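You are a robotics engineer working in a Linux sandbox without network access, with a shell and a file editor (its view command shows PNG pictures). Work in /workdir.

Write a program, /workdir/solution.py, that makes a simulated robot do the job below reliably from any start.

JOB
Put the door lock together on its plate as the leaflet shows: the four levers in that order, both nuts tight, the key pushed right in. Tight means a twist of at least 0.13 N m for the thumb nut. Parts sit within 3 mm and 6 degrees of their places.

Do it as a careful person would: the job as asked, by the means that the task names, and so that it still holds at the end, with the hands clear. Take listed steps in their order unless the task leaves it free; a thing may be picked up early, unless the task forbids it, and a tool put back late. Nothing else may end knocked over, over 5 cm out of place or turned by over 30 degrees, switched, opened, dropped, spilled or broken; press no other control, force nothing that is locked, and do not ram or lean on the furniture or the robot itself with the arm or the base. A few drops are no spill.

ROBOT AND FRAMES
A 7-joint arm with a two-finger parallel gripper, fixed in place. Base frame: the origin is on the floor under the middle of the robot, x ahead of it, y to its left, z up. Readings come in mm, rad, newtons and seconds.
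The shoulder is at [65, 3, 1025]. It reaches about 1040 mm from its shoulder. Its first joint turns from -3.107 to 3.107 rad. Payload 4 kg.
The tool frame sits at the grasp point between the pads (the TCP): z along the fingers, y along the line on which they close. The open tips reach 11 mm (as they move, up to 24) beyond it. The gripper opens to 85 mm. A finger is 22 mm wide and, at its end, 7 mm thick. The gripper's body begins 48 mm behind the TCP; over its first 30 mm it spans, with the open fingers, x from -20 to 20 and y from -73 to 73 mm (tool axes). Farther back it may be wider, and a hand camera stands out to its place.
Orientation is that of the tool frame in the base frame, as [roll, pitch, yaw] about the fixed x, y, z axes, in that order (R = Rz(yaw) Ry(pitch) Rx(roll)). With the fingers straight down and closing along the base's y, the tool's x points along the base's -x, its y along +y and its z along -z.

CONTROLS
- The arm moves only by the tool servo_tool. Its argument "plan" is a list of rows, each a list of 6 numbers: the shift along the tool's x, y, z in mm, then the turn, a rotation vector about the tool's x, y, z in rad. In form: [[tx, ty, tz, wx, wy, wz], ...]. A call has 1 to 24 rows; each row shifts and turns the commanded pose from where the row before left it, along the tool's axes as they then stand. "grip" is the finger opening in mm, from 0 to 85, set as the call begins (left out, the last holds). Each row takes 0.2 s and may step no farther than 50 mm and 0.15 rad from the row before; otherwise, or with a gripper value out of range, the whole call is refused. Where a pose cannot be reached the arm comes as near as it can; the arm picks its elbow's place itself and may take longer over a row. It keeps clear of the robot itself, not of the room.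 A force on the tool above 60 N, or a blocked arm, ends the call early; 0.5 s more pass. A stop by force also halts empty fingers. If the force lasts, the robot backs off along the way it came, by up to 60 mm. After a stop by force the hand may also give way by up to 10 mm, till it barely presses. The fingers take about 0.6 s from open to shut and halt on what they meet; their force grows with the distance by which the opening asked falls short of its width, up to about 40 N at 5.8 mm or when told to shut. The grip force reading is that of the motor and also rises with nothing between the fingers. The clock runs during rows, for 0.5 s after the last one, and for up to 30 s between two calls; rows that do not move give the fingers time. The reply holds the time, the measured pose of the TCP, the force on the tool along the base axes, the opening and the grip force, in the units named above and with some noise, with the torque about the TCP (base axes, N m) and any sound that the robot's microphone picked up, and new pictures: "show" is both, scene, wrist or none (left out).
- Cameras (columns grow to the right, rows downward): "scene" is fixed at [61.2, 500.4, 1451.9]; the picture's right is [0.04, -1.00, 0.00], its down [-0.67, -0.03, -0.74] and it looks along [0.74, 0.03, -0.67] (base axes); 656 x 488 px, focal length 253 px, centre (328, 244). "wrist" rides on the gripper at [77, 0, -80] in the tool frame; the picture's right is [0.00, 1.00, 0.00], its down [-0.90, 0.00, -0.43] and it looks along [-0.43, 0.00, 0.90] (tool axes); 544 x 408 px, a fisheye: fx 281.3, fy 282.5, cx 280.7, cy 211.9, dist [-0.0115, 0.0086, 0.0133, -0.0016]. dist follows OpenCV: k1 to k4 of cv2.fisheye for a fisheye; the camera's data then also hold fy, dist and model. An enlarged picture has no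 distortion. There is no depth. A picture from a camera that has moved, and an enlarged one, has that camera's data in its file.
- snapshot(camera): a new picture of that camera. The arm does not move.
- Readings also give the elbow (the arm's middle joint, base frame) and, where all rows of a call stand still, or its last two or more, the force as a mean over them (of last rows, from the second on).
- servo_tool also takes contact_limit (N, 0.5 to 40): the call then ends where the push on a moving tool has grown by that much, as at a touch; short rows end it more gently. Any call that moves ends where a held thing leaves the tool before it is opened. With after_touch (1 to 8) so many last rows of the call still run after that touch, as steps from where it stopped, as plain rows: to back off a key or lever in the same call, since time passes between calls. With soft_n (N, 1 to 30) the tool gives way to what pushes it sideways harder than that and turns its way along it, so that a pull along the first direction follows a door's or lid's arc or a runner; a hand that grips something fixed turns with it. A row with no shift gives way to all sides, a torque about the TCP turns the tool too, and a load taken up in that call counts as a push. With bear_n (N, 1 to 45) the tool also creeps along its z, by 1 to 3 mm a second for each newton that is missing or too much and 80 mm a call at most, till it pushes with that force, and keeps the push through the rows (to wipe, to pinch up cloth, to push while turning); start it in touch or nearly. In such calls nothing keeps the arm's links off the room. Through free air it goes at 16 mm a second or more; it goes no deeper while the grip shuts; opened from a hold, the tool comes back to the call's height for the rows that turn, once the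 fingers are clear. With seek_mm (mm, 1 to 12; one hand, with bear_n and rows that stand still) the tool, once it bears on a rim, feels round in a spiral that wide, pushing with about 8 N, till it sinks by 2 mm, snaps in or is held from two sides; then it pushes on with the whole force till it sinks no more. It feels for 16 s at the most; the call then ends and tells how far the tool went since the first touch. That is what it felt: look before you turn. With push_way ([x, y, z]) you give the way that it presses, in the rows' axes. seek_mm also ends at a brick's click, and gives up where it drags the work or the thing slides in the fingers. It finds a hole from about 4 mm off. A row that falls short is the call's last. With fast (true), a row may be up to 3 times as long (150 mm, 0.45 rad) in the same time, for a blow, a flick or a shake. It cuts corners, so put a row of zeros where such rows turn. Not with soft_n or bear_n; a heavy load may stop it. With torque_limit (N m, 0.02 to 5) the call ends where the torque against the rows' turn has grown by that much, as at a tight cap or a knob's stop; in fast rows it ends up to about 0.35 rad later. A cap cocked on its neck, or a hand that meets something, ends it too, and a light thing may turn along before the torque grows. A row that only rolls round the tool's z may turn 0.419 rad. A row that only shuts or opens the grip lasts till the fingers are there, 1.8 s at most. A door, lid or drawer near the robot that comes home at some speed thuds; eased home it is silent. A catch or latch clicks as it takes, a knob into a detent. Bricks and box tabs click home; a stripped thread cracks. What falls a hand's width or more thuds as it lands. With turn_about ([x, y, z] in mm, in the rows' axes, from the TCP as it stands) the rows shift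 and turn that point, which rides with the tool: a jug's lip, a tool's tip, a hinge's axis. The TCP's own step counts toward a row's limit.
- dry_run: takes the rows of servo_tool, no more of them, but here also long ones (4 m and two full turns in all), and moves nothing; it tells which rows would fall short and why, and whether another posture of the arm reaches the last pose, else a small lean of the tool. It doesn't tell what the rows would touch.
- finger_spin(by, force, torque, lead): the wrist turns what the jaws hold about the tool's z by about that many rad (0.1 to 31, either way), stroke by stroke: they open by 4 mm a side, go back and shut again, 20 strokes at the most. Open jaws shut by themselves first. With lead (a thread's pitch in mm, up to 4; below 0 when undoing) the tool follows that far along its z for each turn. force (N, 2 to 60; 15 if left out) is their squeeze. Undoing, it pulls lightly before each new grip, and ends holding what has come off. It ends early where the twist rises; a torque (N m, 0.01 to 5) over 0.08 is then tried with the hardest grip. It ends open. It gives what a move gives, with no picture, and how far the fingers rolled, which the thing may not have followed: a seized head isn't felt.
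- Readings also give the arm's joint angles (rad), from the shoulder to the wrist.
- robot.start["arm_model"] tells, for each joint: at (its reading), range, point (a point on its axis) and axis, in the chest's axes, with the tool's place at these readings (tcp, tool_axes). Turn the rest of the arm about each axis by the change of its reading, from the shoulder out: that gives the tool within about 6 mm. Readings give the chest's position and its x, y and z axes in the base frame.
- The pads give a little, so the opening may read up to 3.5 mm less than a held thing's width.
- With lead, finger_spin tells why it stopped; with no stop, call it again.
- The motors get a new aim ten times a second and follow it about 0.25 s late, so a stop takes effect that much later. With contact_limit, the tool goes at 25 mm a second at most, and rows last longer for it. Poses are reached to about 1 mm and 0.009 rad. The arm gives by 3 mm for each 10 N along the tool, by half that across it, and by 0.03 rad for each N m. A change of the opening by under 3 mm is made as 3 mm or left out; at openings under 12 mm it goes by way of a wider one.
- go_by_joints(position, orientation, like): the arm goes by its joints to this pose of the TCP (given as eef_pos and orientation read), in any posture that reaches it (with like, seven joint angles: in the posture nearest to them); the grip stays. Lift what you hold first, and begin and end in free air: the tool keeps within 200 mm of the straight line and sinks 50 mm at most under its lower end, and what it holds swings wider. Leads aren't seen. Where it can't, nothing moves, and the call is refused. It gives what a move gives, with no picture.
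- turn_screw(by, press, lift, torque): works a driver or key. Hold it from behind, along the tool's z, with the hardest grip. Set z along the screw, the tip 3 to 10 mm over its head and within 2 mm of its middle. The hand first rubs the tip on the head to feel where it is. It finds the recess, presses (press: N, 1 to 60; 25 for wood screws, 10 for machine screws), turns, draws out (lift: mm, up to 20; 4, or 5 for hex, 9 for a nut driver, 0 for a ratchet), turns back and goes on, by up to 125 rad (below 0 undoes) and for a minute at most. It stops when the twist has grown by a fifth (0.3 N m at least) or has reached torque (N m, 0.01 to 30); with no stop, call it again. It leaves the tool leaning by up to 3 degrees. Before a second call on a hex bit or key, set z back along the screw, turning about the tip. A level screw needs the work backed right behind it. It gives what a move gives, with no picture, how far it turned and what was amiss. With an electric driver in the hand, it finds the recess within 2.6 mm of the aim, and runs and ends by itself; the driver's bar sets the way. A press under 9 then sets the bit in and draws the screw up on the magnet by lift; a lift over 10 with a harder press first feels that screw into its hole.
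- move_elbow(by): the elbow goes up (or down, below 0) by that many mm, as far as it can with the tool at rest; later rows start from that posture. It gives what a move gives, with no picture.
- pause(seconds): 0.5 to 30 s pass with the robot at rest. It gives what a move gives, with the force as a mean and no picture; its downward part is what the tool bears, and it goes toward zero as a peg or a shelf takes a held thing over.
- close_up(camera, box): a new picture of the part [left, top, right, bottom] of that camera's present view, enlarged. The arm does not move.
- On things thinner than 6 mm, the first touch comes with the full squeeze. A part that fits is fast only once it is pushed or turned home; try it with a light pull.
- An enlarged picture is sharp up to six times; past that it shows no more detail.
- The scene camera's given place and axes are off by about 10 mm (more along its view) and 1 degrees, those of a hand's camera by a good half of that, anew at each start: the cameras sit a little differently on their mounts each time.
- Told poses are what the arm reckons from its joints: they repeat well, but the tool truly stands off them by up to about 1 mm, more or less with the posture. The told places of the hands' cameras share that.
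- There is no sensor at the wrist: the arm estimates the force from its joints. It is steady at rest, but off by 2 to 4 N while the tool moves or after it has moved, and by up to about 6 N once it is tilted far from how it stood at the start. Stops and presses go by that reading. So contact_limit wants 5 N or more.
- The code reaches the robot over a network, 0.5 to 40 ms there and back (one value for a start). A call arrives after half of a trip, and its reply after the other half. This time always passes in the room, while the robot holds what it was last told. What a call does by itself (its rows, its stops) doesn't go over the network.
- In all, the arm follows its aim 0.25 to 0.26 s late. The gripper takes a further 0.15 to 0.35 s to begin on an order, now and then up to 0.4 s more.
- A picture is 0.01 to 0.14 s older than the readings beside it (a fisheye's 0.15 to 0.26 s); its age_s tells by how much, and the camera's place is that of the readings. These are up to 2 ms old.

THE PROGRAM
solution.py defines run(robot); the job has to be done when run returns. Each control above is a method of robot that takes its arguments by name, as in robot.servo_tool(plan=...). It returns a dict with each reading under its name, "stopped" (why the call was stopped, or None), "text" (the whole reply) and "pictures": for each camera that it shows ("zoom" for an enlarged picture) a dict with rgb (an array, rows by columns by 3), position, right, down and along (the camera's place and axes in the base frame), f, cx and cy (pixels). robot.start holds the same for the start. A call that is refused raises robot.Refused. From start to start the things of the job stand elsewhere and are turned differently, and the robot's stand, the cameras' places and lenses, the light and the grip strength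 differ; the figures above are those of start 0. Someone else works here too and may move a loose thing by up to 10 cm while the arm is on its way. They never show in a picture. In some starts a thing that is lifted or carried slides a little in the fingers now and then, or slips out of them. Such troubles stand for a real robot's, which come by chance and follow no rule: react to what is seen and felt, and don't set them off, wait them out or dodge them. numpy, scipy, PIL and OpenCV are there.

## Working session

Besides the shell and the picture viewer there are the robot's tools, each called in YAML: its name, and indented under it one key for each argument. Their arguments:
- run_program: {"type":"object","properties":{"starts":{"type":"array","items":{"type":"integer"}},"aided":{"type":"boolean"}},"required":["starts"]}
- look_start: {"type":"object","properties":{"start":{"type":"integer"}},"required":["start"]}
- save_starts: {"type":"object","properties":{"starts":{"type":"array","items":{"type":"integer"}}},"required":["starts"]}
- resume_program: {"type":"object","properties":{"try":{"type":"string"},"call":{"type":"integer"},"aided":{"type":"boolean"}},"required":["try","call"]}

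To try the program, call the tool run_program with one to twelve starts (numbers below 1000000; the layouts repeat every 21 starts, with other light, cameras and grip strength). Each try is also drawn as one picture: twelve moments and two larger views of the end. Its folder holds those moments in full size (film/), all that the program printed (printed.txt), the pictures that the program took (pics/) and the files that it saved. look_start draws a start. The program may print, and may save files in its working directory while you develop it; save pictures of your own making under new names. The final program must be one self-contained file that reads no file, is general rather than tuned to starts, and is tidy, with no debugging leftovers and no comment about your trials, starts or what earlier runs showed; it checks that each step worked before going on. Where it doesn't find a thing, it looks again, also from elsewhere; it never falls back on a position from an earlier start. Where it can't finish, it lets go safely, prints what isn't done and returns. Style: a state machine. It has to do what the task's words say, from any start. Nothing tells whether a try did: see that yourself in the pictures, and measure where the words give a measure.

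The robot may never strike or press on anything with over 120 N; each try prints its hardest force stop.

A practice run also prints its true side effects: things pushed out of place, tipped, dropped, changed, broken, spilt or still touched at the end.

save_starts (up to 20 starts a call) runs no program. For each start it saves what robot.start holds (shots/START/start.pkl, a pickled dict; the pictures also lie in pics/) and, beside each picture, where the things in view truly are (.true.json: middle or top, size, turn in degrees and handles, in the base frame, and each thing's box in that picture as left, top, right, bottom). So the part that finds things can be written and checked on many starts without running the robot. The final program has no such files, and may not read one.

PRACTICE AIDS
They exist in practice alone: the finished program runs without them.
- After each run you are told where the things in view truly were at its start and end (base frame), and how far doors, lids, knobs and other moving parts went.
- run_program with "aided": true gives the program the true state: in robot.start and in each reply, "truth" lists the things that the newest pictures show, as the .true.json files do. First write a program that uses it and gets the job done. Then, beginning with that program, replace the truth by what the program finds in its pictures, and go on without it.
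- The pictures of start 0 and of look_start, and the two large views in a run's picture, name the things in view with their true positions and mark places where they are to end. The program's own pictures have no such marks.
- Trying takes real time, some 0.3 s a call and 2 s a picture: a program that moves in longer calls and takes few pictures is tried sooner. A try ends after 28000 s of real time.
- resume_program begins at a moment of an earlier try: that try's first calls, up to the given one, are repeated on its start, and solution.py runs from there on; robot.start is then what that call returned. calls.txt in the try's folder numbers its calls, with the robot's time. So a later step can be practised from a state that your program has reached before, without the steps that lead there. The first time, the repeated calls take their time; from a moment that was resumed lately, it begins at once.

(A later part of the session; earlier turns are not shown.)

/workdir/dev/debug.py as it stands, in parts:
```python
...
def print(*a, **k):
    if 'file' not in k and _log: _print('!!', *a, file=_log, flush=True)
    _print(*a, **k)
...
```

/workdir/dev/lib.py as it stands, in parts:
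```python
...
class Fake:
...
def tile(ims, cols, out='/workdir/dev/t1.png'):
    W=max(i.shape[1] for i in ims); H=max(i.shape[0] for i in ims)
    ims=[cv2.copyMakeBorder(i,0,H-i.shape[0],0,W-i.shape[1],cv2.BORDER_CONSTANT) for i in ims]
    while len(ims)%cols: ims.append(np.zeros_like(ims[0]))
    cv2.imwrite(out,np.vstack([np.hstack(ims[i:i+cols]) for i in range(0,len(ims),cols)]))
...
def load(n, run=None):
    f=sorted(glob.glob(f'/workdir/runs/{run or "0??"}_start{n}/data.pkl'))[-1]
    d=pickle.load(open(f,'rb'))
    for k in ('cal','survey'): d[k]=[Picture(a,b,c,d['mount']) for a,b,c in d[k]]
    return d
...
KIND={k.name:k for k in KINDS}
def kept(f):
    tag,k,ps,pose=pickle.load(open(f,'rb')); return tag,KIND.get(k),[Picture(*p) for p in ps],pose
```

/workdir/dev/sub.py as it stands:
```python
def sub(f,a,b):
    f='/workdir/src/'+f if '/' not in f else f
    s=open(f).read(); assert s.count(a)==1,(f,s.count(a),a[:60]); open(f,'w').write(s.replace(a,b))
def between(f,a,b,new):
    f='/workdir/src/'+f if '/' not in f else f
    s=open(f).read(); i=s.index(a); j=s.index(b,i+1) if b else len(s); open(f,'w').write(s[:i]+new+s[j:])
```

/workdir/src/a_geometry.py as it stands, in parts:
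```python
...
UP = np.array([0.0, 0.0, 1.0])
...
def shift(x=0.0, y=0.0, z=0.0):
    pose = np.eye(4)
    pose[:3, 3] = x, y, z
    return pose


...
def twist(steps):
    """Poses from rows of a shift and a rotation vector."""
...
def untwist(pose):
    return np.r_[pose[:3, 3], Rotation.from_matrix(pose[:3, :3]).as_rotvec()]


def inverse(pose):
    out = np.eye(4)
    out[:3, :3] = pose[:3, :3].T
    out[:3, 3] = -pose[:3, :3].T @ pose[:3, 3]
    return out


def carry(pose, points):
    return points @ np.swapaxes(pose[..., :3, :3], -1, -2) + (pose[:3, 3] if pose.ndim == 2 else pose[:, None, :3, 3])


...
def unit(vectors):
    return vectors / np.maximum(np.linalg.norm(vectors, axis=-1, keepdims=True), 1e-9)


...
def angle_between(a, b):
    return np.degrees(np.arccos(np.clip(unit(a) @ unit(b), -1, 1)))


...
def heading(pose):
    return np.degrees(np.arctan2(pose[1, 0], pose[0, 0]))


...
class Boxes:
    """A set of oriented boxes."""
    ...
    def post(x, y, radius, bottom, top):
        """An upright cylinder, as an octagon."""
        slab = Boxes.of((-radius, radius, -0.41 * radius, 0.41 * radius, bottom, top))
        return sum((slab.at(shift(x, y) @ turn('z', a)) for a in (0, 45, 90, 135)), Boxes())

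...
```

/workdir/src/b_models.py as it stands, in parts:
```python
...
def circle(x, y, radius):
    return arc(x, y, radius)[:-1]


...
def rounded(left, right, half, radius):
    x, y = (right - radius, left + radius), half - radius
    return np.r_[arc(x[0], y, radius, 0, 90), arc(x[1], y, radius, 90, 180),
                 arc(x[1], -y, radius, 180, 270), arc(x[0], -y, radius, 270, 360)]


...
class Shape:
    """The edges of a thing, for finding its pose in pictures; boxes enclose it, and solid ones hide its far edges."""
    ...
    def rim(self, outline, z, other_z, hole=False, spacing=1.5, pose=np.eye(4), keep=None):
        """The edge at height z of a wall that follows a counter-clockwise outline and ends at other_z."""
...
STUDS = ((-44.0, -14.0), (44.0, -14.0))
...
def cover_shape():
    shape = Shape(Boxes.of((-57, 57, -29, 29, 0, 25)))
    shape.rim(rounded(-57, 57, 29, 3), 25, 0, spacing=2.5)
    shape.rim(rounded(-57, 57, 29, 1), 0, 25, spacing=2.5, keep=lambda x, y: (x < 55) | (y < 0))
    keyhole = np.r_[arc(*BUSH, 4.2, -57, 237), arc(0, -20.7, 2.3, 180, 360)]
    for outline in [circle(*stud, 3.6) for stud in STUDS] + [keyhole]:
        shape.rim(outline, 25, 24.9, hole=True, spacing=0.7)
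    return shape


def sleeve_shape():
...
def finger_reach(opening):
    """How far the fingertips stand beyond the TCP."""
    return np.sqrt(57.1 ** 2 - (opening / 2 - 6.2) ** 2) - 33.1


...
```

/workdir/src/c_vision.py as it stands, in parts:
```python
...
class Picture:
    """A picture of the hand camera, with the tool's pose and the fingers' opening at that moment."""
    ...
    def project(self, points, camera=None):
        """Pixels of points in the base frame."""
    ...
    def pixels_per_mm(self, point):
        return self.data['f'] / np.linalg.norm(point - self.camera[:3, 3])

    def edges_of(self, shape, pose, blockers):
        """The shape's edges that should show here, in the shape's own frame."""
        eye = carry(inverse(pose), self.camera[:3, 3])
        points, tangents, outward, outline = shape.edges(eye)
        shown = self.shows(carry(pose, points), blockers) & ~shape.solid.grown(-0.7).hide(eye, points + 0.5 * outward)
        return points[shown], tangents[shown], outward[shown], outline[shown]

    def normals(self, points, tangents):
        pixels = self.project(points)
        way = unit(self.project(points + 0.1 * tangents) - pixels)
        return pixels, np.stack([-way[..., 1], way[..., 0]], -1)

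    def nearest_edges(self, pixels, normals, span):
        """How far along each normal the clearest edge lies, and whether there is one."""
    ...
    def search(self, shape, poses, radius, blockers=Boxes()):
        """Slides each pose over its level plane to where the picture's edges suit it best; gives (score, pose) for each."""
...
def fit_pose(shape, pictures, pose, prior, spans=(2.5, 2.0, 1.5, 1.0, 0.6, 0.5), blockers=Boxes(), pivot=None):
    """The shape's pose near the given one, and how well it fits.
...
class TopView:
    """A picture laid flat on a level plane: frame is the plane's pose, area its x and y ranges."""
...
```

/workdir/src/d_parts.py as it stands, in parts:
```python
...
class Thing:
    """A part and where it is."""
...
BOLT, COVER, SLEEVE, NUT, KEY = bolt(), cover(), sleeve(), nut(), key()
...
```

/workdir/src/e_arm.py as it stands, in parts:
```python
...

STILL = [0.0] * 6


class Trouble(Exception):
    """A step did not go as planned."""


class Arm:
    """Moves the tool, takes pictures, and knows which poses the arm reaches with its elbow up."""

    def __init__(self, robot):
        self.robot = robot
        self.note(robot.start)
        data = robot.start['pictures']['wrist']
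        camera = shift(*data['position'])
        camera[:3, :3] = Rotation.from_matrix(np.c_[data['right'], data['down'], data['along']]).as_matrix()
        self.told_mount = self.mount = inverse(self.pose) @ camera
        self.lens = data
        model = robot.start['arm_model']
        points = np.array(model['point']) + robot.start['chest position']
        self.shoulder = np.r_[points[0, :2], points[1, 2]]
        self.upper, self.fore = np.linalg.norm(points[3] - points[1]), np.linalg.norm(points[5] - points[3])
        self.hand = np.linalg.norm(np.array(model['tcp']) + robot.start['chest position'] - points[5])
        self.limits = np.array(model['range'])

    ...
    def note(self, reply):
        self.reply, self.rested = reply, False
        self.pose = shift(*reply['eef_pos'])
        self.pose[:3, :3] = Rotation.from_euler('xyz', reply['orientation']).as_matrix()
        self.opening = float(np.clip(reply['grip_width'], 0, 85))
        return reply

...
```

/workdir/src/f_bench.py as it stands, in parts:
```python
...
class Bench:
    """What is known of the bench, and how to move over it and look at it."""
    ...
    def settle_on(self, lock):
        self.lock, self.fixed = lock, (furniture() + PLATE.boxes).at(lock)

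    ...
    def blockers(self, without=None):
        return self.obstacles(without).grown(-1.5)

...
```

```bash
cd /workdir && ls runs/032_start0 | grep -v -E '^(keep|state)' ; ls runs/032_start0/pics | head -5; sed -n '470,480p' runs/032_start0/calls.txt | cut -c1-300; cat runs/032_start0/pics/$(ls runs/032_start0/pics | grep json | sed -n 40p); python3 - <<'EOF'
import pickle,numpy as np
s=pickle.load(open('/workdir/runs/032_start0/state_000_FIND_PLATE.pkl','rb'))['start']
np.set_printoptions(precision=5)
print(s['eef_pos'],s['orientation'],{k:v for k,v in s['pictures']['wrist'].items() if k!='rgb'})
EOF
```

```text
calls.txt
film
film.png
log.txt
pics
printed.txt
solution.py
000_scene.json
000_scene.png
000_wrist.json
000_wrist.png
005_wrist.json
470 931.4 s close_up
471 933.4 s servo_tool
472 935.3 s servo_tool
473 937.2 s servo_tool
474 939.1 s servo_tool
475 943.9 s servo_tool
476 945.4 s pause
477 945.4 s close_up
478 947.6 s servo_tool
479 950.9 s servo_tool
480 955.3 s servo_tool
{"position": [439.1, 489.6, 880.3], "right": [-0.7045, -0.7097, 0.0026], "down": [-0.6401, 0.637, 0.4295], "along": [-0.3065, 0.301, -0.903], "f": 798.9, "cx": 299.2, "cy": 200.9, "age_s": 0.192}[443.0, -9.8, 1065.7] [3.14, 0.0, 3.14] {'position': array([ 367.2,   -9.7, 1146.1]), 'right': array([2.1e-03, 1.0e+00, 4.0e-04]), 'down': array([ 0.9018, -0.0021,  0.432 ]), 'along': array([ 4.320e-01, -6.000e-04, -9.018e-01]), 'f': 281.3, 'cx': 280.7, 'cy': 211.9, 'fy': 282.5, 'dist': array([-0.0115,  0.0086,  0.0133, -0.0016]), 'model': 'fisheye', 'age_s': 0.188}
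```

```bash
cd /workdir && cat > dev/t_a.py <<'EOF'
exec(open('/workdir/dev/lib.py').read())
np.set_printoptions(precision=3)
for run in ('032_start0','032_start1','032_start13'):
  n=0; last=None; print(run)
  for l in open(f'/workdir/runs/{run}/log.txt'):
    if l.startswith(('examine','measure','held','plate','last look','dragged')): n+=1; last=l
    if l.startswith('== INSERT') or l.startswith('== RELEASE') and last.startswith('held'):
        st=l.split()[1]; call=int(l.split('call ')[1].split()[0])
        tag,k,ps,pose=kept(glob.glob(f'/workdir/runs/{run}/keep_{n:03d}_*')[0]); s=pickle.load(open(f'/workdir/runs/{run}/state_{call:03d}_{st}.pkl','rb'))
        d=untwist(inverse(s['pose'])@ps[0].tool)*(1,1,1,57,57,57)
        if call<330: print(st[:3],Rotation.from_matrix(s['pose'][:3,:3]).as_euler('xyz'),d.round(2),'base',(ps[0].tool-s['pose'])[:3,3].round(2),'cam',carry(inverse(s['pose']),ps[0].data['position']).round(1))
EOF
python3 dev/t_a.py
```

```text
032_start0
INS [-3.138  0.002  2.352] [ 0.54  1.09 -0.4  -0.09  0.04 -0.04] base [0.4  1.16 0.4 ] cam [ 76.3   1.  -80.9]
REL [ 3.124 -0.009  2.351] [ 0.47  0.65 -0.46 -0.05 -0.03  0.1 ] base [0.12 0.78 0.47] cam [ 76.3   0.8 -80.8]
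INS [-3.136 -0.005 -0.785] [ 1.9  -1.21  0.26 -0.08  0.21  0.02] base [ 2.2  -0.48 -0.25] cam [ 77.4  -1.2 -80.4]
REL [ 3.136  0.003 -0.784] [ 2.28 -0.77  0.23 -0.03  0.13  0.05] base [ 2.15 -1.06 -0.24] cam [ 77.9  -0.6 -80.3]
INS [ 3.134  0.126 -0.778] [ 1.82 -0.98  0.   -0.03  0.27  0.08] base [ 1.97 -0.57 -0.24] cam [ 77.2  -0.8 -80.8]
REL [ 3.134  0.126 -0.778] [ 2.12 -1.    0.07 -0.    0.27  0.08] base [ 2.19 -0.76 -0.34] cam [ 77.5  -0.8 -80.7]
INS [-3.138  0.175 -0.78 ] [ 1.82 -1.11 -0.55 -0.02  0.26  0.07] base [ 2.12 -0.54  0.23] cam [ 77.3  -0.9 -81.3]
REL [ 3.126  0.175 -0.789] [ 1.72 -1.15 -0.01 -0.02  0.22  0.02] base [ 2.01 -0.39 -0.31] cam [ 77.2  -1.  -80.7]
INS [-3.138 -0.005 -0.785] [ 2.25 -0.93 -0.08 -0.06  0.25  0.11] base [ 2.24 -0.93  0.09] cam [ 77.7  -0.8 -80.8]
REL [ 3.133 -0.007 -0.794] [ 2.04 -1.12 -0.   -0.09  0.2   0.09] base [ 2.23 -0.67  0.01] cam [ 77.6  -1.  -80.7]
INS [-3.138  0.007  0.782] [ 2.48  0.52 -0.25 -0.19  0.15  0.06] base [2.13 1.38 0.23] cam [ 78.1   0.4 -80.9]
REL [-3.138  0.011  0.78 ] [ 2.29  0.75 -0.41 -0.17  0.19  0.02] base [2.16 1.08 0.38] cam [ 77.8   0.6 -81.1]
032_start1
INS [-3.14  -0.003  0.785] [ 0.71  2.48 -0.22 -0.14  0.04 -0.05] base [ 2.25 -1.25  0.22] cam [ 76.8   1.1 -80.7]
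REL [-3.14  -0.031  0.791] [ 0.67  2.41 -0.37 -0.07 -0.01  0.04] base [ 2.18 -1.23  0.39] cam [ 76.8   1.3 -80.8]
INS [-3.137 -0.004 -0.784] [ 2.36  1.55  0.12 -0.02  0.   -0.03] base [ 0.58 -2.76 -0.11] cam [ 78.5   0.4 -80.3]
REL [-3.138  0.002 -0.789] [ 2.19  1.08 -0.23 -0.12  0.02 -0.02] base [ 0.77 -2.31  0.22] cam [ 78.3  -0.2 -80.7]
INS [ 3.138 -0.005 -0.789] [ 2.13  1.44 -0.07 -0.11  0.03 -0.03] base [ 0.48 -2.52  0.09] cam [ 78.2   0.2 -80.5]
REL [ 3.12  -0.004 -0.789] [ 2.19  1.42 -0.22 -0.02 -0.02 -0.03] base [ 0.54 -2.55  0.26] cam [ 78.3   0.3 -80.6]
INS [-3.136  0.054 -0.778] [ 2.22  1.33 -0.33 -0.1   0.08  0.05] base [ 0.65 -2.51  0.2 ] cam [ 78.2   0.2 -80.8]
REL [-3.138  0.052 -0.778] [ 2.18  1.68 -0.29 -0.06 -0.01  0.03] base [ 0.38 -2.73  0.17] cam [ 78.3   0.5 -80.7]
INS [-3.138  0.    -0.787] [ 1.82  1.36 -0.11 -0.13 -0.01 -0.05] base [ 0.32 -2.25  0.1 ] cam [ 77.9   0.  -80.5]
REL [ 3.134  0.002 -0.795] [ 2.01  1.27 -0.1  -0.07  0.04  0.05] base [ 0.5  -2.32  0.1 ] cam [ 78.    0.1 -80.6]
INS [3.14  0.002 0.785] [ 0.75  2.32 -0.65 -0.14  0.   -0.  ] base [ 2.17 -1.11  0.65] cam [ 76.8   1.  -81.1]
REL [3.131 0.01  0.777] [ 0.36  2.54 -0.39 -0.07 -0.02  0.04] base [ 2.04 -1.55  0.41] cam [ 76.5   1.4 -80.8]
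INS [-3.138  0.     0.787] [ 0.79  2.22 -0.18 -0.12  0.02 -0.05] base [ 2.13 -1.01  0.17] cam [ 76.9   0.9 -80.6]
INS [ 3.129 -0.08  -3.128] [ 0.01  0.02 -0.33  0.06  0.05 -0.04] base [0.02 0.01 0.33] cam [ 76.   -1.  -80.8]
032_start13
INS [3.136 0.002 2.369] [ 0.81  0.3   0.23 -0.03  0.02  0.09] base [-0.37  0.78 -0.23] cam [ 77.1   1.1 -80.5]
REL [ 3.115 -0.026  2.359] [ 0.82  0.11 -0.04 -0.03 -0.05  0.02] base [-0.5   0.65  0.06] cam [ 77.2   0.8 -80.7]
INS [ 3.141 -0.003 -0.773] [ 0.85 -1.67  0.48 -0.03  0.15  0.07] base [ 1.77  0.6  -0.48] cam [ 77.   -0.9 -80.5]
REL [-3.129 -0.002 -0.787] [ 0.44 -1.68  0.58 -0.02  0.13  0.06] base [ 1.5   0.88 -0.56] cam [ 76.6  -0.9 -80.3]
INS [ 3.14   0.005 -0.775] [ 0.63 -1.41  0.46  0.01  0.15 -0.01] base [ 1.43  0.57 -0.47] cam [ 76.8  -0.7 -80.5]
REL [-3.138 -0.002 -0.773] [ 0.71 -1.6   0.62  0.01  0.16  0.1 ] base [ 1.62  0.65 -0.61] cam [ 76.8  -0.8 -80.3]
INS [3.133 0.175 2.37 ] [ 0.58  0.02  0.26 -0.07  0.02  0.07] base [-0.36  0.39 -0.36] cam [ 76.9   0.7 -80.5]
REL [3.133 0.162 2.353] [ 0.64  0.36  0.04 -0.11 -0.03  0.1 ] base [-0.19  0.7  -0.14] cam [ 77.    1.  -80.7]
```

```bash
cd /workdir && cat > dev/t_a.py <<'EOF'
exec(open('/workdir/dev/lib.py').read()); import re
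np.set_printoptions(precision=2)
for run in ('032_start0','032_start1','032_start13'):
  n=0; last=None; print(run)
  for l in open(f'/workdir/runs/{run}/log.txt'):
    if l.startswith(('examine','measure','held','plate','last look','dragged')): n+=1; last=l
    if l.startswith('held'): hn,hl=n,l
    if l.startswith('== INSERT'):
        st=l.split()[1]; call=int(l.split('call ')[1].split()[0])
        tag,k,ps,pose=kept(glob.glob(f'/workdir/runs/{run}/keep_{hn:03d}_*')[0]); s=pickle.load(open(f'/workdir/runs/{run}/state_{call:03d}_{st}.pkl','rb'))
        m=re.search(r'd=\[(.*?)\]',hl); d=np.array([float(x) for x in m.group(1).split()]); true=carry(pose,k.middle)-d
        R=s['pose'][:3,:3]; cam=np.array(ps[0].data['position'])
        diff=cam-carry(s['pose'],np.array([77,0,-80.5]))
        print(k.name[:6].ljust(6),'yaw %4.0f'%heading(s['pose']),'cam-tool(base)',diff.round(1),'seen-true(base)',d,'| y of true in tool %.1f, in cam-tool %.1f, seen in cam-tool %.1f'%(carry(inverse(s['pose']),true)[1],carry(inverse(s['pose']),true-diff)[1],carry(inverse(s['pose']),true+d-diff)[1]))
EOF
python3 dev/t_a.py
```

```text
032_start0
bolt   yaw  135 cam-tool(base) [1.2 0.2 0.5] seen-true(base) [2.3 1.  0.3] | y of true in tool -1.1, in cam-tool -2.2, seen in cam-tool 0.2
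brass  yaw  -45 cam-tool(base) [1.1 0.6 0. ] seen-true(base) [0.8 0.6 0.2] | y of true in tool 0.0, in cam-tool 1.2, seen in cam-tool 0.2
blued  yaw  -45 cam-tool(base) [0.8 0.4 0.2] seen-true(base) [0.5 0.6 0.3] | y of true in tool -0.1, in cam-tool 0.7, seen in cam-tool -0.1
copper yaw  -45 cam-tool(base) [0.9 0.4 0.7] seen-true(base) [ 0.8  1.4 -0.3] | y of true in tool 0.6, in cam-tool 1.5, seen in cam-tool -0.1
black  yaw  -45 cam-tool(base) [1.  0.  0.3] seen-true(base) [0.9 1.  0.5] | y of true in tool 0.6, in cam-tool 1.4, seen in cam-tool 0.0
sleeve yaw   45 cam-tool(base) [1.1 0.4 0.3] seen-true(base) [0.6 0.6 0.1] | y of true in tool 0.7, in cam-tool 0.3, seen in cam-tool 0.3
sleeve yaw   45 cam-tool(base) [ 1.1  0.3 -0.1] seen-true(base) [0.7 0.7 0.4] | y of true in tool 0.9, in cam-tool 0.3, seen in cam-tool 0.3
cover  yaw  -45 cam-tool(base) [0.8 0.2 0.5] seen-true(base) [-3.6  3.1 -5.6] | y of true in tool 0.6, in cam-tool 1.3, seen in cam-tool 1.6
cover  yaw  -45 cam-tool(base) [0.8 0.1 0.1] seen-true(base) [-3.4  3.1 -5. ] | y of true in tool 1.0, in cam-tool 1.6, seen in cam-tool 1.8
cover  yaw  -45 cam-tool(base) [1.  0.1 0.3] seen-true(base) [0.9 0.8 0.4] | y of true in tool 0.4, in cam-tool 1.2, seen in cam-tool -0.0
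nut    yaw   45 cam-tool(base) [1.1 0.2 0.3] seen-true(base) [ 0.9  0.2 -1. ] | y of true in tool 0.4, in cam-tool -0.2, seen in cam-tool 0.3
nut    yaw   45 cam-tool(base) [0.7 0.4 0.1] seen-true(base) [ 0.2 -0.5 -1.5] | y of true in tool 0.1, in cam-tool -0.2, seen in cam-tool 0.3
nut    yaw   45 cam-tool(base) [1.6 0.6 0.2] seen-true(base) [ 0.8 -0.  -1.4] | y of true in tool 0.4, in cam-tool -0.4, seen in cam-tool 0.2
nut    yaw   45 cam-tool(base) [1.1 0.3 0.4] seen-true(base) [ 0.2 -0.7 -0.6] | y of true in tool 0.1, in cam-tool -0.4, seen in cam-tool 0.2
key    yaw  -45 cam-tool(base) [ 1.3  0.1 -0. ] seen-true(base) [-0.  -0.3  1.1] | y of true in tool 2.2, in cam-tool 3.2, seen in cam-tool 3.4
key    yaw  -45 cam-tool(base) [ 1.1  0.4 -0. ] seen-true(base) [ 0.4 -0.4  0.8] | y of true in tool 2.4, in cam-tool 3.5, seen in cam-tool 3.5
032_start1
bolt   yaw   45 cam-tool(base) [ 0.6 -1.   0.2] seen-true(base) [ 2.  -1.9 -0.7] | y of true in tool -43.7, in cam-tool -44.8, seen in cam-tool -42.1
brass  yaw  -45 cam-tool(base) [ 0.7 -1.3 -0.2] seen-true(base) [ 0.6 -1.9 -0.7] | y of true in tool -0.1, in cam-tool -0.6, seen in cam-tool 0.4
blued  yaw  -45 cam-tool(base) [ 0.7 -0.9  0. ] seen-true(base) [ 0.9 -1.9 -1.4] | y of true in tool -0.1, in cam-tool -0.2, seen in cam-tool 0.5
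copper yaw  -45 cam-tool(base) [ 0.8 -1.   0.3] seen-true(base) [ 1.7 -1.9 -0.1] | y of true in tool 0.4, in cam-tool 0.2, seen in cam-tool 0.4
black  yaw  -45 cam-tool(base) [ 0.6 -0.7  0.1] seen-true(base) [ 1.4 -1.3 -0.7] | y of true in tool 0.6, in cam-tool 0.6, seen in cam-tool 0.5
sleeve yaw   45 cam-tool(base) [ 0.6 -0.8  0.6] seen-true(base) [ 1.  -1.5 -0.1] | y of true in tool -0.3, in cam-tool -1.3, seen in cam-tool 0.4
sleeve yaw   45 cam-tool(base) [ 0.5 -0.7  0.1] seen-true(base) [ 1.6 -2.1 -0.2] | y of true in tool -1.3, in cam-tool -2.2, seen in cam-tool 0.4
sleeve yaw -179 cam-tool(base) [ 1.  -1.   0.2] seen-true(base) [ 5.8 -1.  -4.4] | y of true in tool 0.0, in cam-tool 1.1, seen in cam-tool -0.1
sleeve yaw   45 cam-tool(base) [ 0.6 -1.1  0.3] seen-true(base) [ 1.8 -1.7  0.3] | y of true in tool -1.1, in cam-tool -2.3, seen in cam-tool 0.2
cover  yaw  -45 cam-tool(base) [ 0.8 -1.2  0.1] seen-true(base) [ 1.  -1.8 -0.9] | y of true in tool -0.1, in cam-tool -0.3, seen in cam-tool 0.2
nut    yaw   45 cam-tool(base) [ 0.6 -0.7  0.2] seen-true(base) [ 0.4 -2.3 -2.4] | y of true in tool -0.7, in cam-tool -1.6, seen in cam-tool 0.3
nut    yaw   45 cam-tool(base) [ 0.5 -0.8  0.3] seen-true(base) [ 1.  -2.9 -2.1] | y of true in tool -1.4, in cam-tool -2.4, seen in cam-tool 0.4
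032_start13
bolt   yaw  136 cam-tool(base) [0.7 0.9 0.1] seen-true(base) [ 1.4  1.1 -0.9] | y of true in tool -0.3, in cam-tool -1.4, seen in cam-tool 0.3
brass  yaw  -44 cam-tool(base) [ 0.6  0.7 -0. ] seen-true(base) [ 0.9  0.7 -0.4] | y of true in tool 0.8, in cam-tool 1.7, seen in cam-tool 0.6
blued  yaw  -44 cam-tool(base) [ 0.3  0.7 -0. ] seen-true(base) [-0.1  0.5 -0.6] | y of true in tool 0.1, in cam-tool 0.8, seen in cam-tool 0.5
copper yaw  136 cam-tool(base) [0.6 0.5 0. ] seen-true(base) [ 1.9  1.  -0.6] | y of true in tool -0.9, in cam-tool -1.7, seen in cam-tool 0.4
```

```bash
cd /workdir && cat > dev/t_a.py <<'EOF'
exec(open('/workdir/dev/lib.py').read())
for n in range(0,20):
    try: s=Fake(n).start
    except Exception as e: continue
    a=Arm(Fake(n)); print(n,(a.told_mount[:3,3]-(77,0,-80)).round(1),end=' ')
print()
tag,k,ps,pose=kept(glob.glob('/workdir/runs/032_start0/keep_078_*')[0])
ims=[]
for z in (25,):
    v=TopView(ps[0],pose@shift(z=z),(-62,62,-34,34),10); ims.append((255*(v.rgb[::-1,:,::-1]/255)**.7).astype(np.uint8))
    g=v.rgb[...,0]
    for name,prof,o in (('x',g[380:460].mean(0),-62),('y',g[:,850:950].mean(1),-34)):
        d=np.abs(np.gradient(prof)); i=[j for j in range(1,len(d)-1) if d[j]>=d[j-1] and d[j]>=d[j+1] and d[j]>1.2]; print(name,[(round(o+j/10,1),round(float(np.gradient(prof)[j]),1)) for j in i])
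tag,k,ps,pose=kept(glob.glob('/workdir/runs/032_start0/keep_076_*')[0])
for p in ps:
    v=TopView(p,pose@shift(z=25),(-62,62,-34,34),10); g=v.rgb[...,0]
    for name,prof,o in (('x',g[380:460].mean(0),-62),('y',g[:,850:950].mean(1),-34)):
        d=np.abs(np.gradient(prof)); i=[j for j in range(1,len(d)-1) if d[j]>=d[j-1] and d[j]>=d[j+1] and d[j]>1.2]; print(name,[(round(o+j/10,1),round(float(np.gradient(prof)[j]),1)) for j in i])
tile(ims,1)
EOF
python3 dev/t_a.py
```

```text
0 [-1.2  0.1 -0.4] 1 [-0.9 -1.1 -0.4] 2 [-0.6  0.8 -0.7] 3 [-0.  -0.9 -0.2] 4 [ 0.5 -0.9 -0.7] 5 [-0.3 -0.6 -0.6] 6 [-0.8 -0.4 -0.5] 7 [ 0.9 -0.3 -0.3] 8 [ 0.1 -1.3 -0.5] 9 [-0.8 -1.1 -0.7] 10 [ 0.3  0.4 -0.5] 11 [ 0.1 -0.7 -0.5] 12 [ 0.5  1.2 -0.9] 13 [-0.7  0.7 -0.8] 14 [ 0.2  0.9 -0.6] 15 [-0.8  0.4 -0.3] 16 [ 1.  -0.2 -0.4] 17 [ 0.2 -1.1 -0.3] 18 [ 0.3 -1.1 -0.8] 19 [-0.9 -0.1 -0.5] 
x [(-61.6, -1.4), (-57.4, 5.6), (-56.9, -4.1), (-56.4, -5.2), (-54.8, 7.5), (-54.2, 12.8), (-53.2, -13.5), (-52.6, -4.0), (53.4, 14.6), (53.8, 13.8), (54.3, -14.9), (54.6, -15.6), (57.0, -1.6), (58.7, -2.0), (59.1, 17.4), (59.4, -2.3)]
y [(-29.0, -20.9), (-26.3, 12.0), (-25.9, -12.0), (-25.4, -6.4), (25.7, 18.4), (26.1, -18.0), (26.7, -11.8), (29.0, 15.6)]
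x [(-57.0, -8.6), (-54.4, 20.5), (-53.5, -19.5), (53.4, 11.3), (53.8, 32.7), (54.2, -19.6), (54.6, -28.5), (57.0, 21.5)]
y [(-29.0, -11.2), (-26.4, 22.8), (-25.9, -14.3), (25.6, 21.0), (26.2, -14.1), (26.5, -12.4), (28.6, 1.7), (29.0, -6.5), (32.0, 4.5)]
x [(-60.7, -10.4), (-56.9, 1.7), (-54.2, 17.3), (-53.8, -15.9), (20.2, 3.8)]
y [(-32.6, -6.2), (-28.9, 4.2), (-26.3, 15.7), (-25.7, -11.6), (1.2, -2.8), (8.4, 1.2), (8.9, 1.2), (9.4, 1.2), (10.4, 1.2), (11.9, 1.3), (12.4, 1.3), (25.6, 10.7), (26.2, -6.6), (26.7, -5.9), (29.0, 4.7)]
```

View /workdir/dev/t1.png

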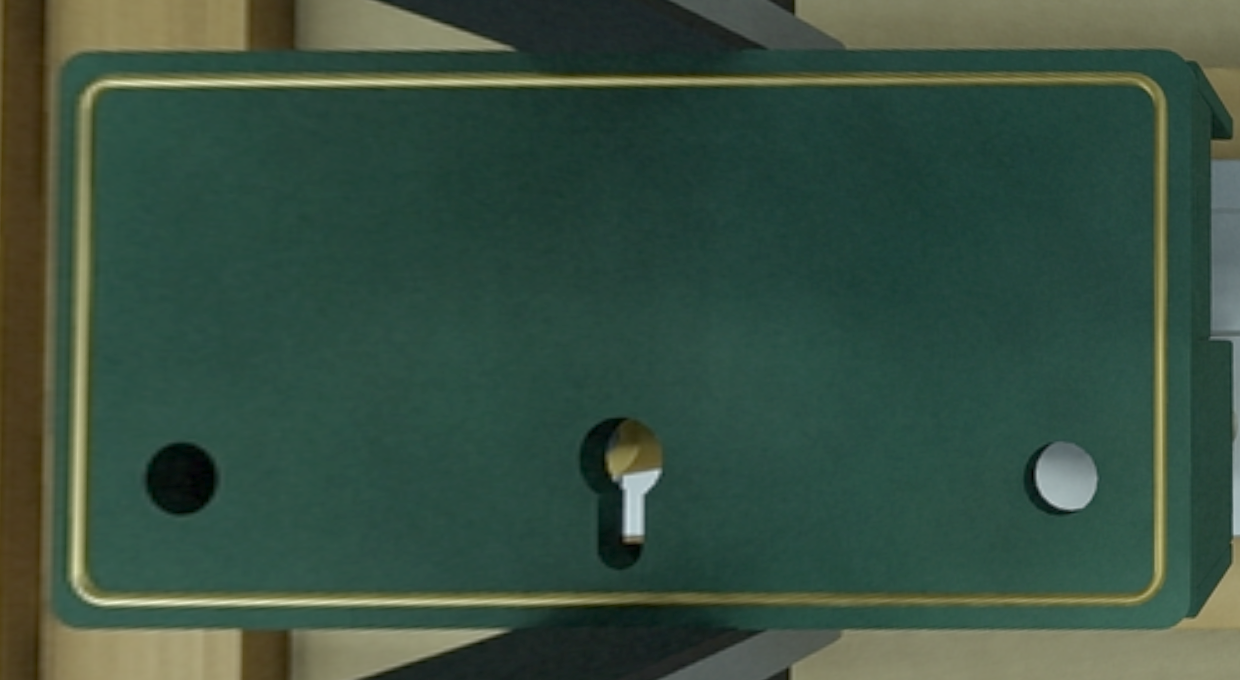

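```bash
cd /workdir && python3 - <<'EOF'
exec(open('dev/sub.py').read())
sub('src/b_models.py',"""    for outline in [circle(*stud, 3.6) for stud in STUDS] + [keyhole]:
        shape.rim(outline, 25, 24.9, hole=True, spacing=0.7)
""","""    for outline in [circle(*stud, 3.6) for stud in STUDS] + [keyhole]:
        shape.rim(outline, 25, 24.9, hole=True, spacing=0.7)
    for trim in (-0.45, 0.45):
        shape.rim(rounded(-54 - trim, 54 + trim, 26 + trim, 3 + trim), 25.3, 25.25, spacing=4)
""")
sub('src/e_arm.py',"""STILL = [0.0] * 6
""","""STILL = [0.0] * 6
CAMERA_PLACE = (77.0, 0.0, -80.5)
""")
sub('src/e_arm.py','''        self.robot = robot
        self.note(robot.start)
        data = robot.start['pictures']['wrist']
        camera = shift(*data['position'])
        camera[:3, :3] = Rotation.from_matrix(np.c_[data['right'], data['down'], data['along']]).as_matrix()
        self.told_mount = self.mount = inverse(self.pose) @ camera
        self.lens = data
''','''        self.robot, self.lens, self.offset = robot, robot.start['pictures']['wrist'], np.zeros(3)
        self.note(robot.start)
        self.told_mount = self.mount = inverse(self.pose) @ camera_of(self.lens)
        self.told_mount[:3, 3] = CAMERA_PLACE
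''')
sub('src/e_arm.py',"""        self.pose = shift(*reply['eef_pos'])
""","""        self.pose = shift(*(reply['eef_pos'] + self.offset))
""")
sub('src/e_arm.py','''        camera = shift(*data['position'])
        camera[:3, :3] = Rotation.from_matrix(np.c_[data['right'], data['down'], data['along']]).as_matrix()
        return Picture(data, camera @ inverse(self.told_mount), self.opening, self.mount)
''','''        """Takes in a picture, and brings the tool's told place into line with the camera's."""
        tool = camera_of(data) @ inverse(self.told_mount)
        error = (tool - self.pose)[:3, 3]
        self.offset, self.pose = self.offset + error, shift(*error) @ self.pose
        return Picture(data, tool, self.opening, self.mount)
''')
sub('src/e_arm.py','''class Trouble(Exception):
    """A step did not go as planned."""
''','''class Trouble(Exception):
    """A step did not go as planned."""


def camera_of(data):
    pose = shift(*data['position'])
    pose[:3, :3] = Rotation.from_matrix(np.c_[data['right'], data['down'], data['along']]).as_matrix()
    return pose
''')
EOF
grep -n "held\|grasp \[\|== PICK\|at grasp\|gripped" runs/032_start0/log.txt | sed -n 10,22p | cut -c1-150; grep -h "^held" runs/02[2-9]*/log.txt runs/03[01]*/log.txt | awk '{print}' | python3 -c "
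import sys,re
for l in sys.stdin:
    v=[float(x) for x in re.search(r'\[(.*?)\]',l).group(1).split()]
    if abs(v[2])>1.5 or abs(v[4])>3 or abs(v[0])>2.5: print(l.rstrip()[:130])
"
```

```text
44:gripped 22.8 39.7 [-1.3, 2.5, 0.3]
46:held 1.14 [-0.49 -0.46 -0.77  0.54  0.34 -0.22] T:ok d=[0.8 0.6 0.2] tilt=0/1 yaw+0
49:held 0.95 [-0.78  0.39  0.32  0.68  0.91  0.13] T:ok d=[ 0.6  1.6 -0.7] tilt=1/1 yaw+0
58:== PICK blued lever t=265 call 142 cpu 13
59:grasp [ 34.   -2.5  21.6 180.    0.    0. ] 26 38
61:at grasp [-0.07 -0.03 -0.37  0.   -0.    0.  ] [-1.3, 2.0, -0.1]
62:gripped 26.0 32.5 [-1.4, 1.8, -0.1]
64:held 1.14 [-0.53 -1.01  0.12  0.77  3.3   0.27] T:ok d=[ 1.1  1.7 -0.4] tilt=3/3 yaw+0
66:held 1.1 [-0.01 -0.08  0.37 -0.06  3.81  0.2 ] T:ok d=[ 1.4  1.7 -0.1] tilt=3/4 yaw+0
68:held 1.15 [-0.11  0.23  0.25 -0.    0.04 -0.03] T:ok d=[0.5 0.6 0.3] tilt=0/0 yaw+0
71:held 1.05 [ 0.26 -0.01  0.14  0.19 -0.01  0.  ] T:ok d=[0.6 0.8 0.1] tilt=0/0 yaw+0
88:== PICK copper lever t=374 call 200 cpu 17
89:grasp [ 35.3  -2.   24.  180.   10.    0. ] 25 37
held 0.89 [-0.53 -0.02  1.68  0.66 -0.74  0.01] T:ok d=[-1.5  0.2 -0.4] tilt=0/1 yaw+0
```

```bash
cd /workdir && cat > dev/held_data.py <<'EOF'
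# collects every in-hand picture with the pose expected from the grasp and the truth from the log
import re
def held_cases(pattern):
    out=[]
    for d in sorted(glob.glob('/workdir/runs/'+pattern)):
        if not os.path.exists(d+'/log.txt'): continue
        n=0; base=None; prev=''; grasp=None
        for l in open(d+'/log.txt'):
            if l.startswith(('examine','measure','held','plate','last look','dragged')): n+=1
            if l.startswith('last look'): lastn=n
            if l.startswith('=='):
                st=l.split()[1]; call=int(l.split('call ')[1].split()[0])
                if st=='ALIGN' and prev=='PICK':
                    s=pickle.load(open(d+'/state_%03d_ALIGN.pkl'%call,'rb')); base=s['carried'][1]; first=True
                    new=s['told'].copy(); new[:3,3]=CAMERA_PLACE; fix=s['told']@inverse(new)
                    if np.abs(fix[:3,3]).max()>1e-6:   # old logs: the offset between told tool and told camera was not taken out
                        _,_,ps,pp=kept(glob.glob(d+'/keep_%03d_*.pkl'%lastn)[0])
                        s0=pickle.load(open(glob.glob('/workdir/runs/*_start%s/state_000*'%d.split('start')[1].split('_')[0])[0],'rb'))
                        b=s0['pose'][:3,:3]@fix[:3,3]
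                        base=inverse(shift(*b)@pp@inverse(base))@pp
                prev=st
            if l.startswith('held') and base is not None:
                f=glob.glob(d+'/keep_%03d_held.pkl'%n)
                if not f: continue
                tag,k,ps,pose=kept(f[0]); m=re.search(r'd=\[(.*?)\] tilt=(\d+)/(\d+)',l); p=ps[0]
                p=Picture(p.data,p.tool@fix,p.opening,inverse(fix)@p.mount)
                true=carry(pose,k.middle)-np.array([float(x) for x in m.group(1).split()]) if m else None
                bench=Bench(None); bench.settle_on(s['lock']); bench.built=[Thing(KIND[a],b) for a,b in s['built']]; bench.loose=[Thing(KIND[a],b) for a,b in s['loose']]
                out.append(dict(name=d.split('/')[-1]+':%d'%n,kind=k,pic=p,old=pose,base=base,true=true,tilt=m and int(m.group(3)),width=s['rest']['width'],state=st,first=first,blockers=bench.blockers()))
                first=False
    return out
EOF
cat > dev/t_held1.py <<'EOF'
exec(open('/workdir/dev/lib.py').read()); exec(open('/workdir/dev/held_data.py').read())
for c in held_cases(sys.argv[1]):
    if not c['first'] and len(sys.argv)<3: continue
    p=c['pic']; k=c['kind']; I=inverse(p.tool); w=c['width']
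    p=Picture(p.data,p.tool,w+2.6,p.mount)
    pose=p.tool@c['base']; pinch=p.tool@shift(z=finger_reach(w)-4)
    out=[]
    for prior in ((1.5,1.5,1.5,2,3,2),(.6,.6,1.5,.7,3,.7)):
        fit,share=fit_pose(k.shape,[p],pose,prior,blockers=c['blockers'],pivot=pinch)
        out.append('%.2f %s tilt %d/%d T%s'%(share,(untwist(inverse(pinch)@fit@inverse(pose)@pinch)*(1,1,1,57,57,57)).round(1),angle_between(fit[:3,2],UP),c['tilt'],(carry(fit,k.middle)-c['true']).round(1)))
    print(c['name'][9:].ljust(7),k.name[:4],' | '.join(o.ljust(66) for o in out))
EOF
python3 dev/t_held1.py '032_*'
```

```text
0:16    bolt 0.87 [ 0.   0.2 -0.3  1.   0.2 -0.2] tilt 1/0 T[2.4 1.  0.7]       | 0.82 [-0.  -0.2 -0.3  0.   0.2 -0. ] tilt 0/0 T[2.2 0.8 0.7]      
0:22    bras 1.00 [-0.6 -0.3 -0.8  0.6  0.  -0.3] tilt 0/1 T[0.7 0.6 0.1]       | 1.00 [-0.4 -0.3 -1.1  0.1  0.2 -0.2] tilt 0/1 T[0.8 0.5 0.3]      
0:28    blue 1.04 [-0.6 -0.9  0.2  0.8  3.   0.3] tilt 3/3 T[ 1.1  1.7 -0.5]    | 1.01 [-0.4 -0.9 -0.   0.2  3.1  0.3] tilt 3/3 T[ 1.2  1.6 -0.2]   
0:42    copp 1.02 [ 0.  -0.9 -0.3  1.  -0.1 -0.4] tilt 1/1 T[ 0.8  1.4 -0.3]    | 1.02 [ 0.1 -0.9 -0.4  0.3 -0.  -0.3] tilt 0/1 T[ 0.8  1.3 -0.2]   
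0:48    blac 0.98 [-0.6 -0.7 -0.2  0.7 -0.5 -0.6] tilt 0/1 T[0.9 1.  0.5]       | 0.97 [-0.5 -0.7 -0.5  0.1 -0.3 -0.5] tilt 0/1 T[1.  0.9 0.7]      
0:54    slee 1.06 [-0.3 -1.7  0.   0.5  0.2  0. ] tilt 0/0 T[0.5 0.7 0.2]       | 1.03 [-0.1 -1.5 -0.2  0.   0.   0. ] tilt 0/0 T[0.8 0.7 0.4]      
0:61    slee 0.90 [-0.7 -0.2  0.1 -0.3 -0.2  0. ] tilt 0/1 T[0.9 0.7 0.6]       | 0.94 [-0.3 -0.2 -0.4 -0.1 -0.3  0. ] tilt 0/1 T[1.2 0.9 1. ]      
0:67    cove 1.05 [-0.3 -1.3  0.1  0.  -0.2 -0. ] tilt 0/0 T[ 0.9  0.4 -0.2]    | 1.05 [-0.3 -1.3  0.1 -0.  -0.2 -0. ] tilt 0/0 T[ 0.9  0.4 -0.2]   
0:78    cove 1.05 [-0.6  0.7  0.2  0.  -0.2  0. ] tilt 0/0 T[0.9 0.7 0.3]       | 1.04 [-0.6  0.7  0.2  0.1 -0.2  0.1] tilt 0/0 T[0.9 0.7 0.3]      
0:84    nut 0.87 [-1.2 -0.7  0.9  0.1 -1.1  0.1] tilt 0/0 T[ 0.9  0.1 -1. ]    | 0.74 [-0.2 -0.4 -0.3 -0.  -0.3  0. ] tilt 0/0 T[1.9 0.6 0.1]      
0:90    nut 0.95 [-1.2 -1.2  0.9 -0.3 -1.4  0.2] tilt 1/0 T[ 0.5  0.  -0.9]    | 0.75 [-0.1 -0.8 -0.4  0.  -0.3  0. ] tilt 0/0 T[1.6 0.5 0.5]      
0:101   nut 0.73 [-1.2  1.   1.   0.3 -1.1 -0.1] tilt 1/0 T[ 0.1 -0.8 -0.7]    | 0.58 [-0.2  0.6 -0.1  0.  -0.1 -0. ] tilt 0/0 T[0.5 0.2 0.4]      
0:107   key 0.83 [ 0.  -0.1  0.2  0.3  0.2 -0.6] tilt 0/0 T[ 0.  -0.4  1.1]    | 0.76 [ 0.1 -0.   0.3  0.3  0.1  0. ] tilt 0/0 T[-0.  -0.4  1. ]   
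1:22    bolt 0.84 [-0.4 -1.2  0.6  0.5 -0.9  0.5] tilt 0/0 T[ 2.3 -2.1 -0.5]    | 0.82 [ 0.2 -0.9 -0.2  0.3 -0.5  0.3] tilt 0/0 T[ 2.9 -2.1  0.1]   
1:28    bras 0.97 [ 0.8  1.3  0.2  0.   0.1 -0.2] tilt 0/1 T[ 0.5 -1.9 -0.8]    | 0.94 [ 0.5  1.3  0.6 -0.  -0.1 -0.2] tilt 0/1 T[ 0.4 -1.6 -1.1]   
1:34    blue 1.00 [-0.4  0.6  0.3  1.  -0.1  0. ] tilt 0/2 T[ 0.9 -1.9 -1.5]    | 0.99 [-0.3  0.6  0.1  0.2 -0.   0. ] tilt 0/2 T[ 1.  -2.  -1.3]   
1:43    copp 0.66 [-0.4 -0.4  0.2 -0.1 -0.1  0.2] tilt 0/3 T[ 1.2 -1.4  0.5]    | 0.64 [-0.2 -0.4 -0.2 -0.   0.1  0.1] tilt 0/3 T[ 1.4 -1.6  0.8]   
1:51    blac 0.98 [ 0.2  0.6  0.4  0.4 -0.1 -0.6] tilt 0/1 T[ 1.4 -1.3 -0.7]    | 1.01 [ 0.2  0.6  0.5  0.1 -0.1 -0.6] tilt 0/1 T[ 1.3 -1.2 -0.8]   
1:57    slee 0.76 [ 0.3  0.5  0.3 -0.   0.2 -0.1] tilt 0/0 T[ 1.  -1.8 -0.3]    | 0.78 [ 0.2  0.4  0.5  0.1  0.3 -0. ] tilt 0/0 T[ 0.8 -1.9 -0.5]   
1:63    slee 0.81 [-0.1  0.5  0.3 -0.2  0.2 -0. ] tilt 0/0 T[ 1.6 -2.5 -0.6]    | 0.76 [-0.   0.5  0.3 -0.   0.1 -0. ] tilt 0/0 T[ 1.6 -2.5 -0.5]   
1:74    slee 0.71 [-0.1  0.4  0.1 -0.2  0.2 -0.1] tilt 0/0 T[ 1.8 -2.  -0. ]    | 0.72 [-0.   0.4  0.1 -0.   0.1 -0. ] tilt 0/0 T[ 1.7 -2.   0. ]   
1:80    cove 0.96 [ 0.1  1.1  0.4  0.4 -0.2  0.4] tilt 0/0 T[ 0.9 -1.8 -1. ]    | 0.93 [ 0.1  1.   0.4  0.3 -0.2  0.4] tilt 0/0 T[ 1.  -1.8 -1. ]   
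1:86    nut 0.66 [-1.1  0.2  1.  -0.1 -1.4  0. ] tilt 1/1 T[ 0.9 -2.1 -1.8]    | 0.49 [-0.3  0.1  0.2 -0.  -0.6 -0. ] tilt 0/1 T[ 1.5 -1.5 -1. ]   
1:92    nut 0.98 [-1.1  0.7  1.2  0.  -1.2 -0. ] tilt 1/0 T[ 0.5 -3.3 -1.5]    | 0.64 [-0.3  0.6  0.4  0.1 -0.4 -0. ] tilt 0/0 T[ 1.  -2.7 -0.7]   
13:23   bolt 0.81 [ 0.  -0.4 -0.4  0.3 -0.7 -1. ] tilt 0/0 T[1.6 1.3 0.3]       | 0.82 [ 0.  -0.4 -0.3  0.1 -1.  -0.9] tilt 1/0 T[1.6 1.4 0.1]      
13:36   bolt 0.69 [-0.   0.2 -0.5 -0.2  0.4 -0.8] tilt 0/0 T[1.5 0.5 0.1]       | 0.79 [ 0.3  0.  -0.7  0.  -1.  -0.4] tilt 0/0 T[ 1.4  0.9 -0.8]   
13:42   bras 1.07 [-0.7 -0.5 -0.1 -0.3 -0.2 -0.8] tilt 0/1 T[ 0.9  0.7 -0.5]    | 1.01 [-0.4 -0.5 -0.4 -0.1 -0.  -0.8] tilt 0/1 T[ 1.   0.6 -0.2]   
13:48   blue 0.99 [-0.9  0.2  0.3  0.3 -0.5 -0.2] tilt 0/0 T[-0.1  0.5 -0.7]    | 0.99 [-0.6  0.1  0.   0.1 -0.3 -0.2] tilt 0/0 T[ 0.1  0.4 -0.4]   
13:57   copp 1.08 [ 0.3  1.6  0.4 -0.1 -0.2 -0.5] tilt 0/0 T[ 2.   0.9 -0.8]    | 1.07 [ 0.2  1.6  0.5 -0.1 -0.2 -0.4] tilt 0/0 T[ 2.   0.8 -0.8]   
```

```bash
cd /workdir && cat > dev/t_a.py <<'EOF'
exec(open('/workdir/dev/lib.py').read())
ims=[]
for run,n in (('032_start0',82),('032_start0',87),('032_start1',92)):
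    tag,k,ps,pose=kept(glob.glob(f'/workdir/runs/{run}/keep_{n:03d}_*')[0])
    for p in ps:
        c=p.project(carry(pose,k.middle)); r=int(15*p.pixels_per_mm(pose[:3,3])); 
        M=np.array([[200/r,0,200-c[0]*200/r],[0,200/r,200-c[1]*200/r]])
        ims.append(cv2.warpAffine((255*(p.rgb[:,:,::-1]/255.)**.6).astype(np.uint8),M,(400,400),flags=cv2.INTER_CUBIC))
tile(ims,5)
EOF
python3 dev/t_a.py
```

```text
(no output)
```

View /workdir/dev/t1.png

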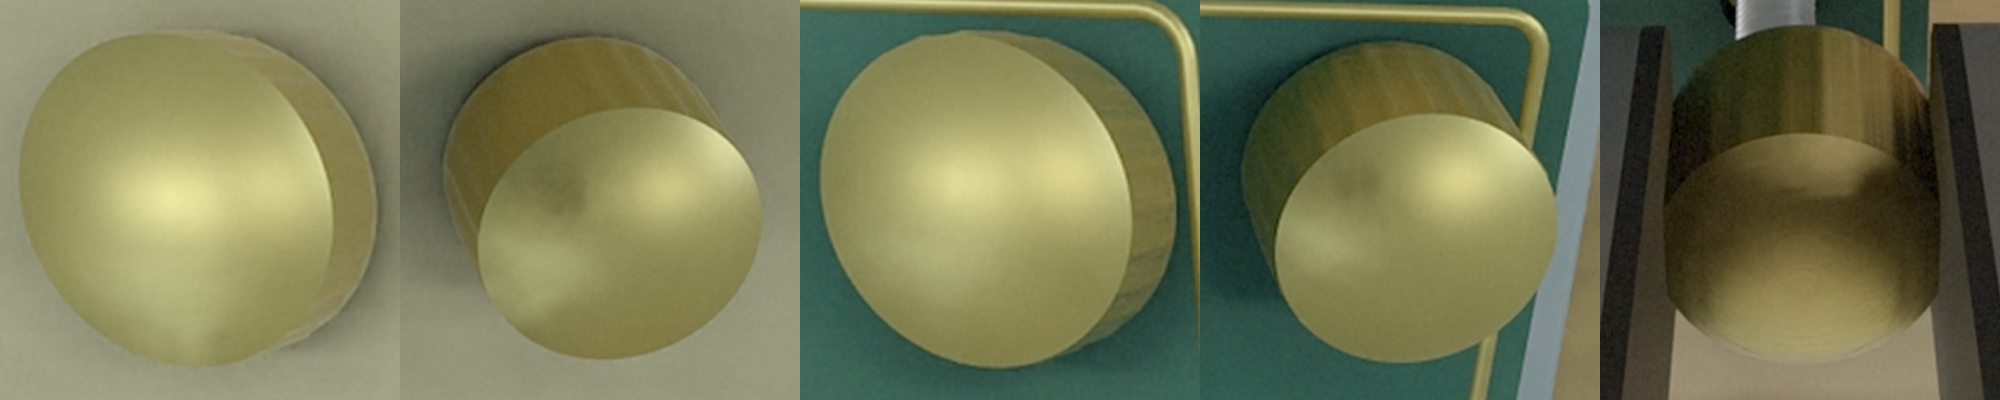

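```bash
cd /workdir && cat > dev/t_a.py <<'EOF'
exec(open('/workdir/dev/lib.py').read()); exec(open('/workdir/dev/held_data.py').read())
from scipy.optimize import least_squares
def model(q):
    rb,rc,z0,z1=q; body=Boxes.post(0,0,9.4,0,13.5)
    return Shape(body,body).rim(circle(0,0,rb),z0,z1,spacing=1).rim(circle(0,0,rc),z1,z0,spacing=1)
cases=[]
for run in ('032_start0','032_start1'):
    lock=pickle.load(open(sorted(glob.glob(f'/workdir/runs/{run}/state_*LOCATE.pkl'))[-1],'rb'))['lock']
    for f in sorted(glob.glob(f'/workdir/runs/{run}/keep_*_measure.pkl')):
        tag,k,ps,pose=kept(f)
        if k is NUT and pose[2,2]>.99 and len(ps)==2:
            z=pose[2,3]-lock[2,3]; z=-23 if z<0 else 25
            cases.append((ps,shift(*pose[:2,3],lock[2,3]+z),(2,2,.5,.01,.01,.01),pose))
for c in held_cases('032_*'):
    if c['kind'] is NUT and c['first']:
        p=c['pic']; cases.append(([Picture(p.data,p.tool,22,p.mount)],p.tool@c['base'],(.7,1,.4,.3,.3,.01),c['old']))
# edge points found once, under the earlier fit
obs=[]
for ps,pose,prior,old in cases:
    old,_=fit_pose(NUT.shape,ps,old,(1,1,1,2,2,2)); o=[]
    for p in ps:
        pts,t,_,ol=p.edges_of(model((9.55,9.55,.5,13.5)),old,Boxes()); px,nr=p.normals(carry(old,pts),t@old[:3,:3].T); s=p.pixels_per_mm(old[:3,3])
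        off,ok=p.nearest_edges(px,nr,.6*s); loc=carry(inverse(pose)@old,pts)
        o.append((p,unit(loc[ok,:2]-carry(inverse(pose)@old,np.c_[0*pts[:,:2],pts[:,2]])[ok,:2]),pts[ok,2]>7,(px+off[:,None]*nr)[ok],nr[ok]/s))
    obs.append(o)
def res(x):
    rb,rc,z0,z1=x[:4]; out=[]
    for i,((ps,pose,prior,_),o) in enumerate(zip(cases,obs)):
        d=x[4+9*i:13+9*i]; out+=[d[:6]*.3,d[6:]*.3]; P=pose@twist(d[:6]*np.r_[prior[:3],np.radians(prior[3:])])
        for j,(p,u,top,tg,nr) in enumerate(o):
            pts=np.c_[u*np.where(top,rc,rb)[:,None],np.where(top,z1,z0)]
            out.append(((p.project(carry(P,pts)+j*.4*d[6:])-tg)*nr).sum(1)/.25)
    return np.concatenate(out)
r=least_squares(res,np.r_[9.5,9.5,.3,13.5,np.zeros(9*len(cases))],loss='cauchy',f_scale=.4); print(r.x[:4],len(cases)); print(r.x[4:].reshape(-1,9)[:,:3].round(1).T)
EOF
python3 dev/t_a.py
```

```text
[ 9.54  9.55  1.03 13.11] 13
[[-0.2 -0.  -0.1 -0.1 -0.   0.  -0.  -0.1 -1.  -1.2 -1.  -0.9 -0.5]
 [ 0.   0.   0.  -0.   0.  -0.   0.  -0.   0.7  1.2 -1.1 -0.2 -0.7]
 [-0.   0.2  0.5  0.4  0.7  0.1  0.7  0.3 -0.  -0.6 -0.5 -0.6 -0.5]]
```

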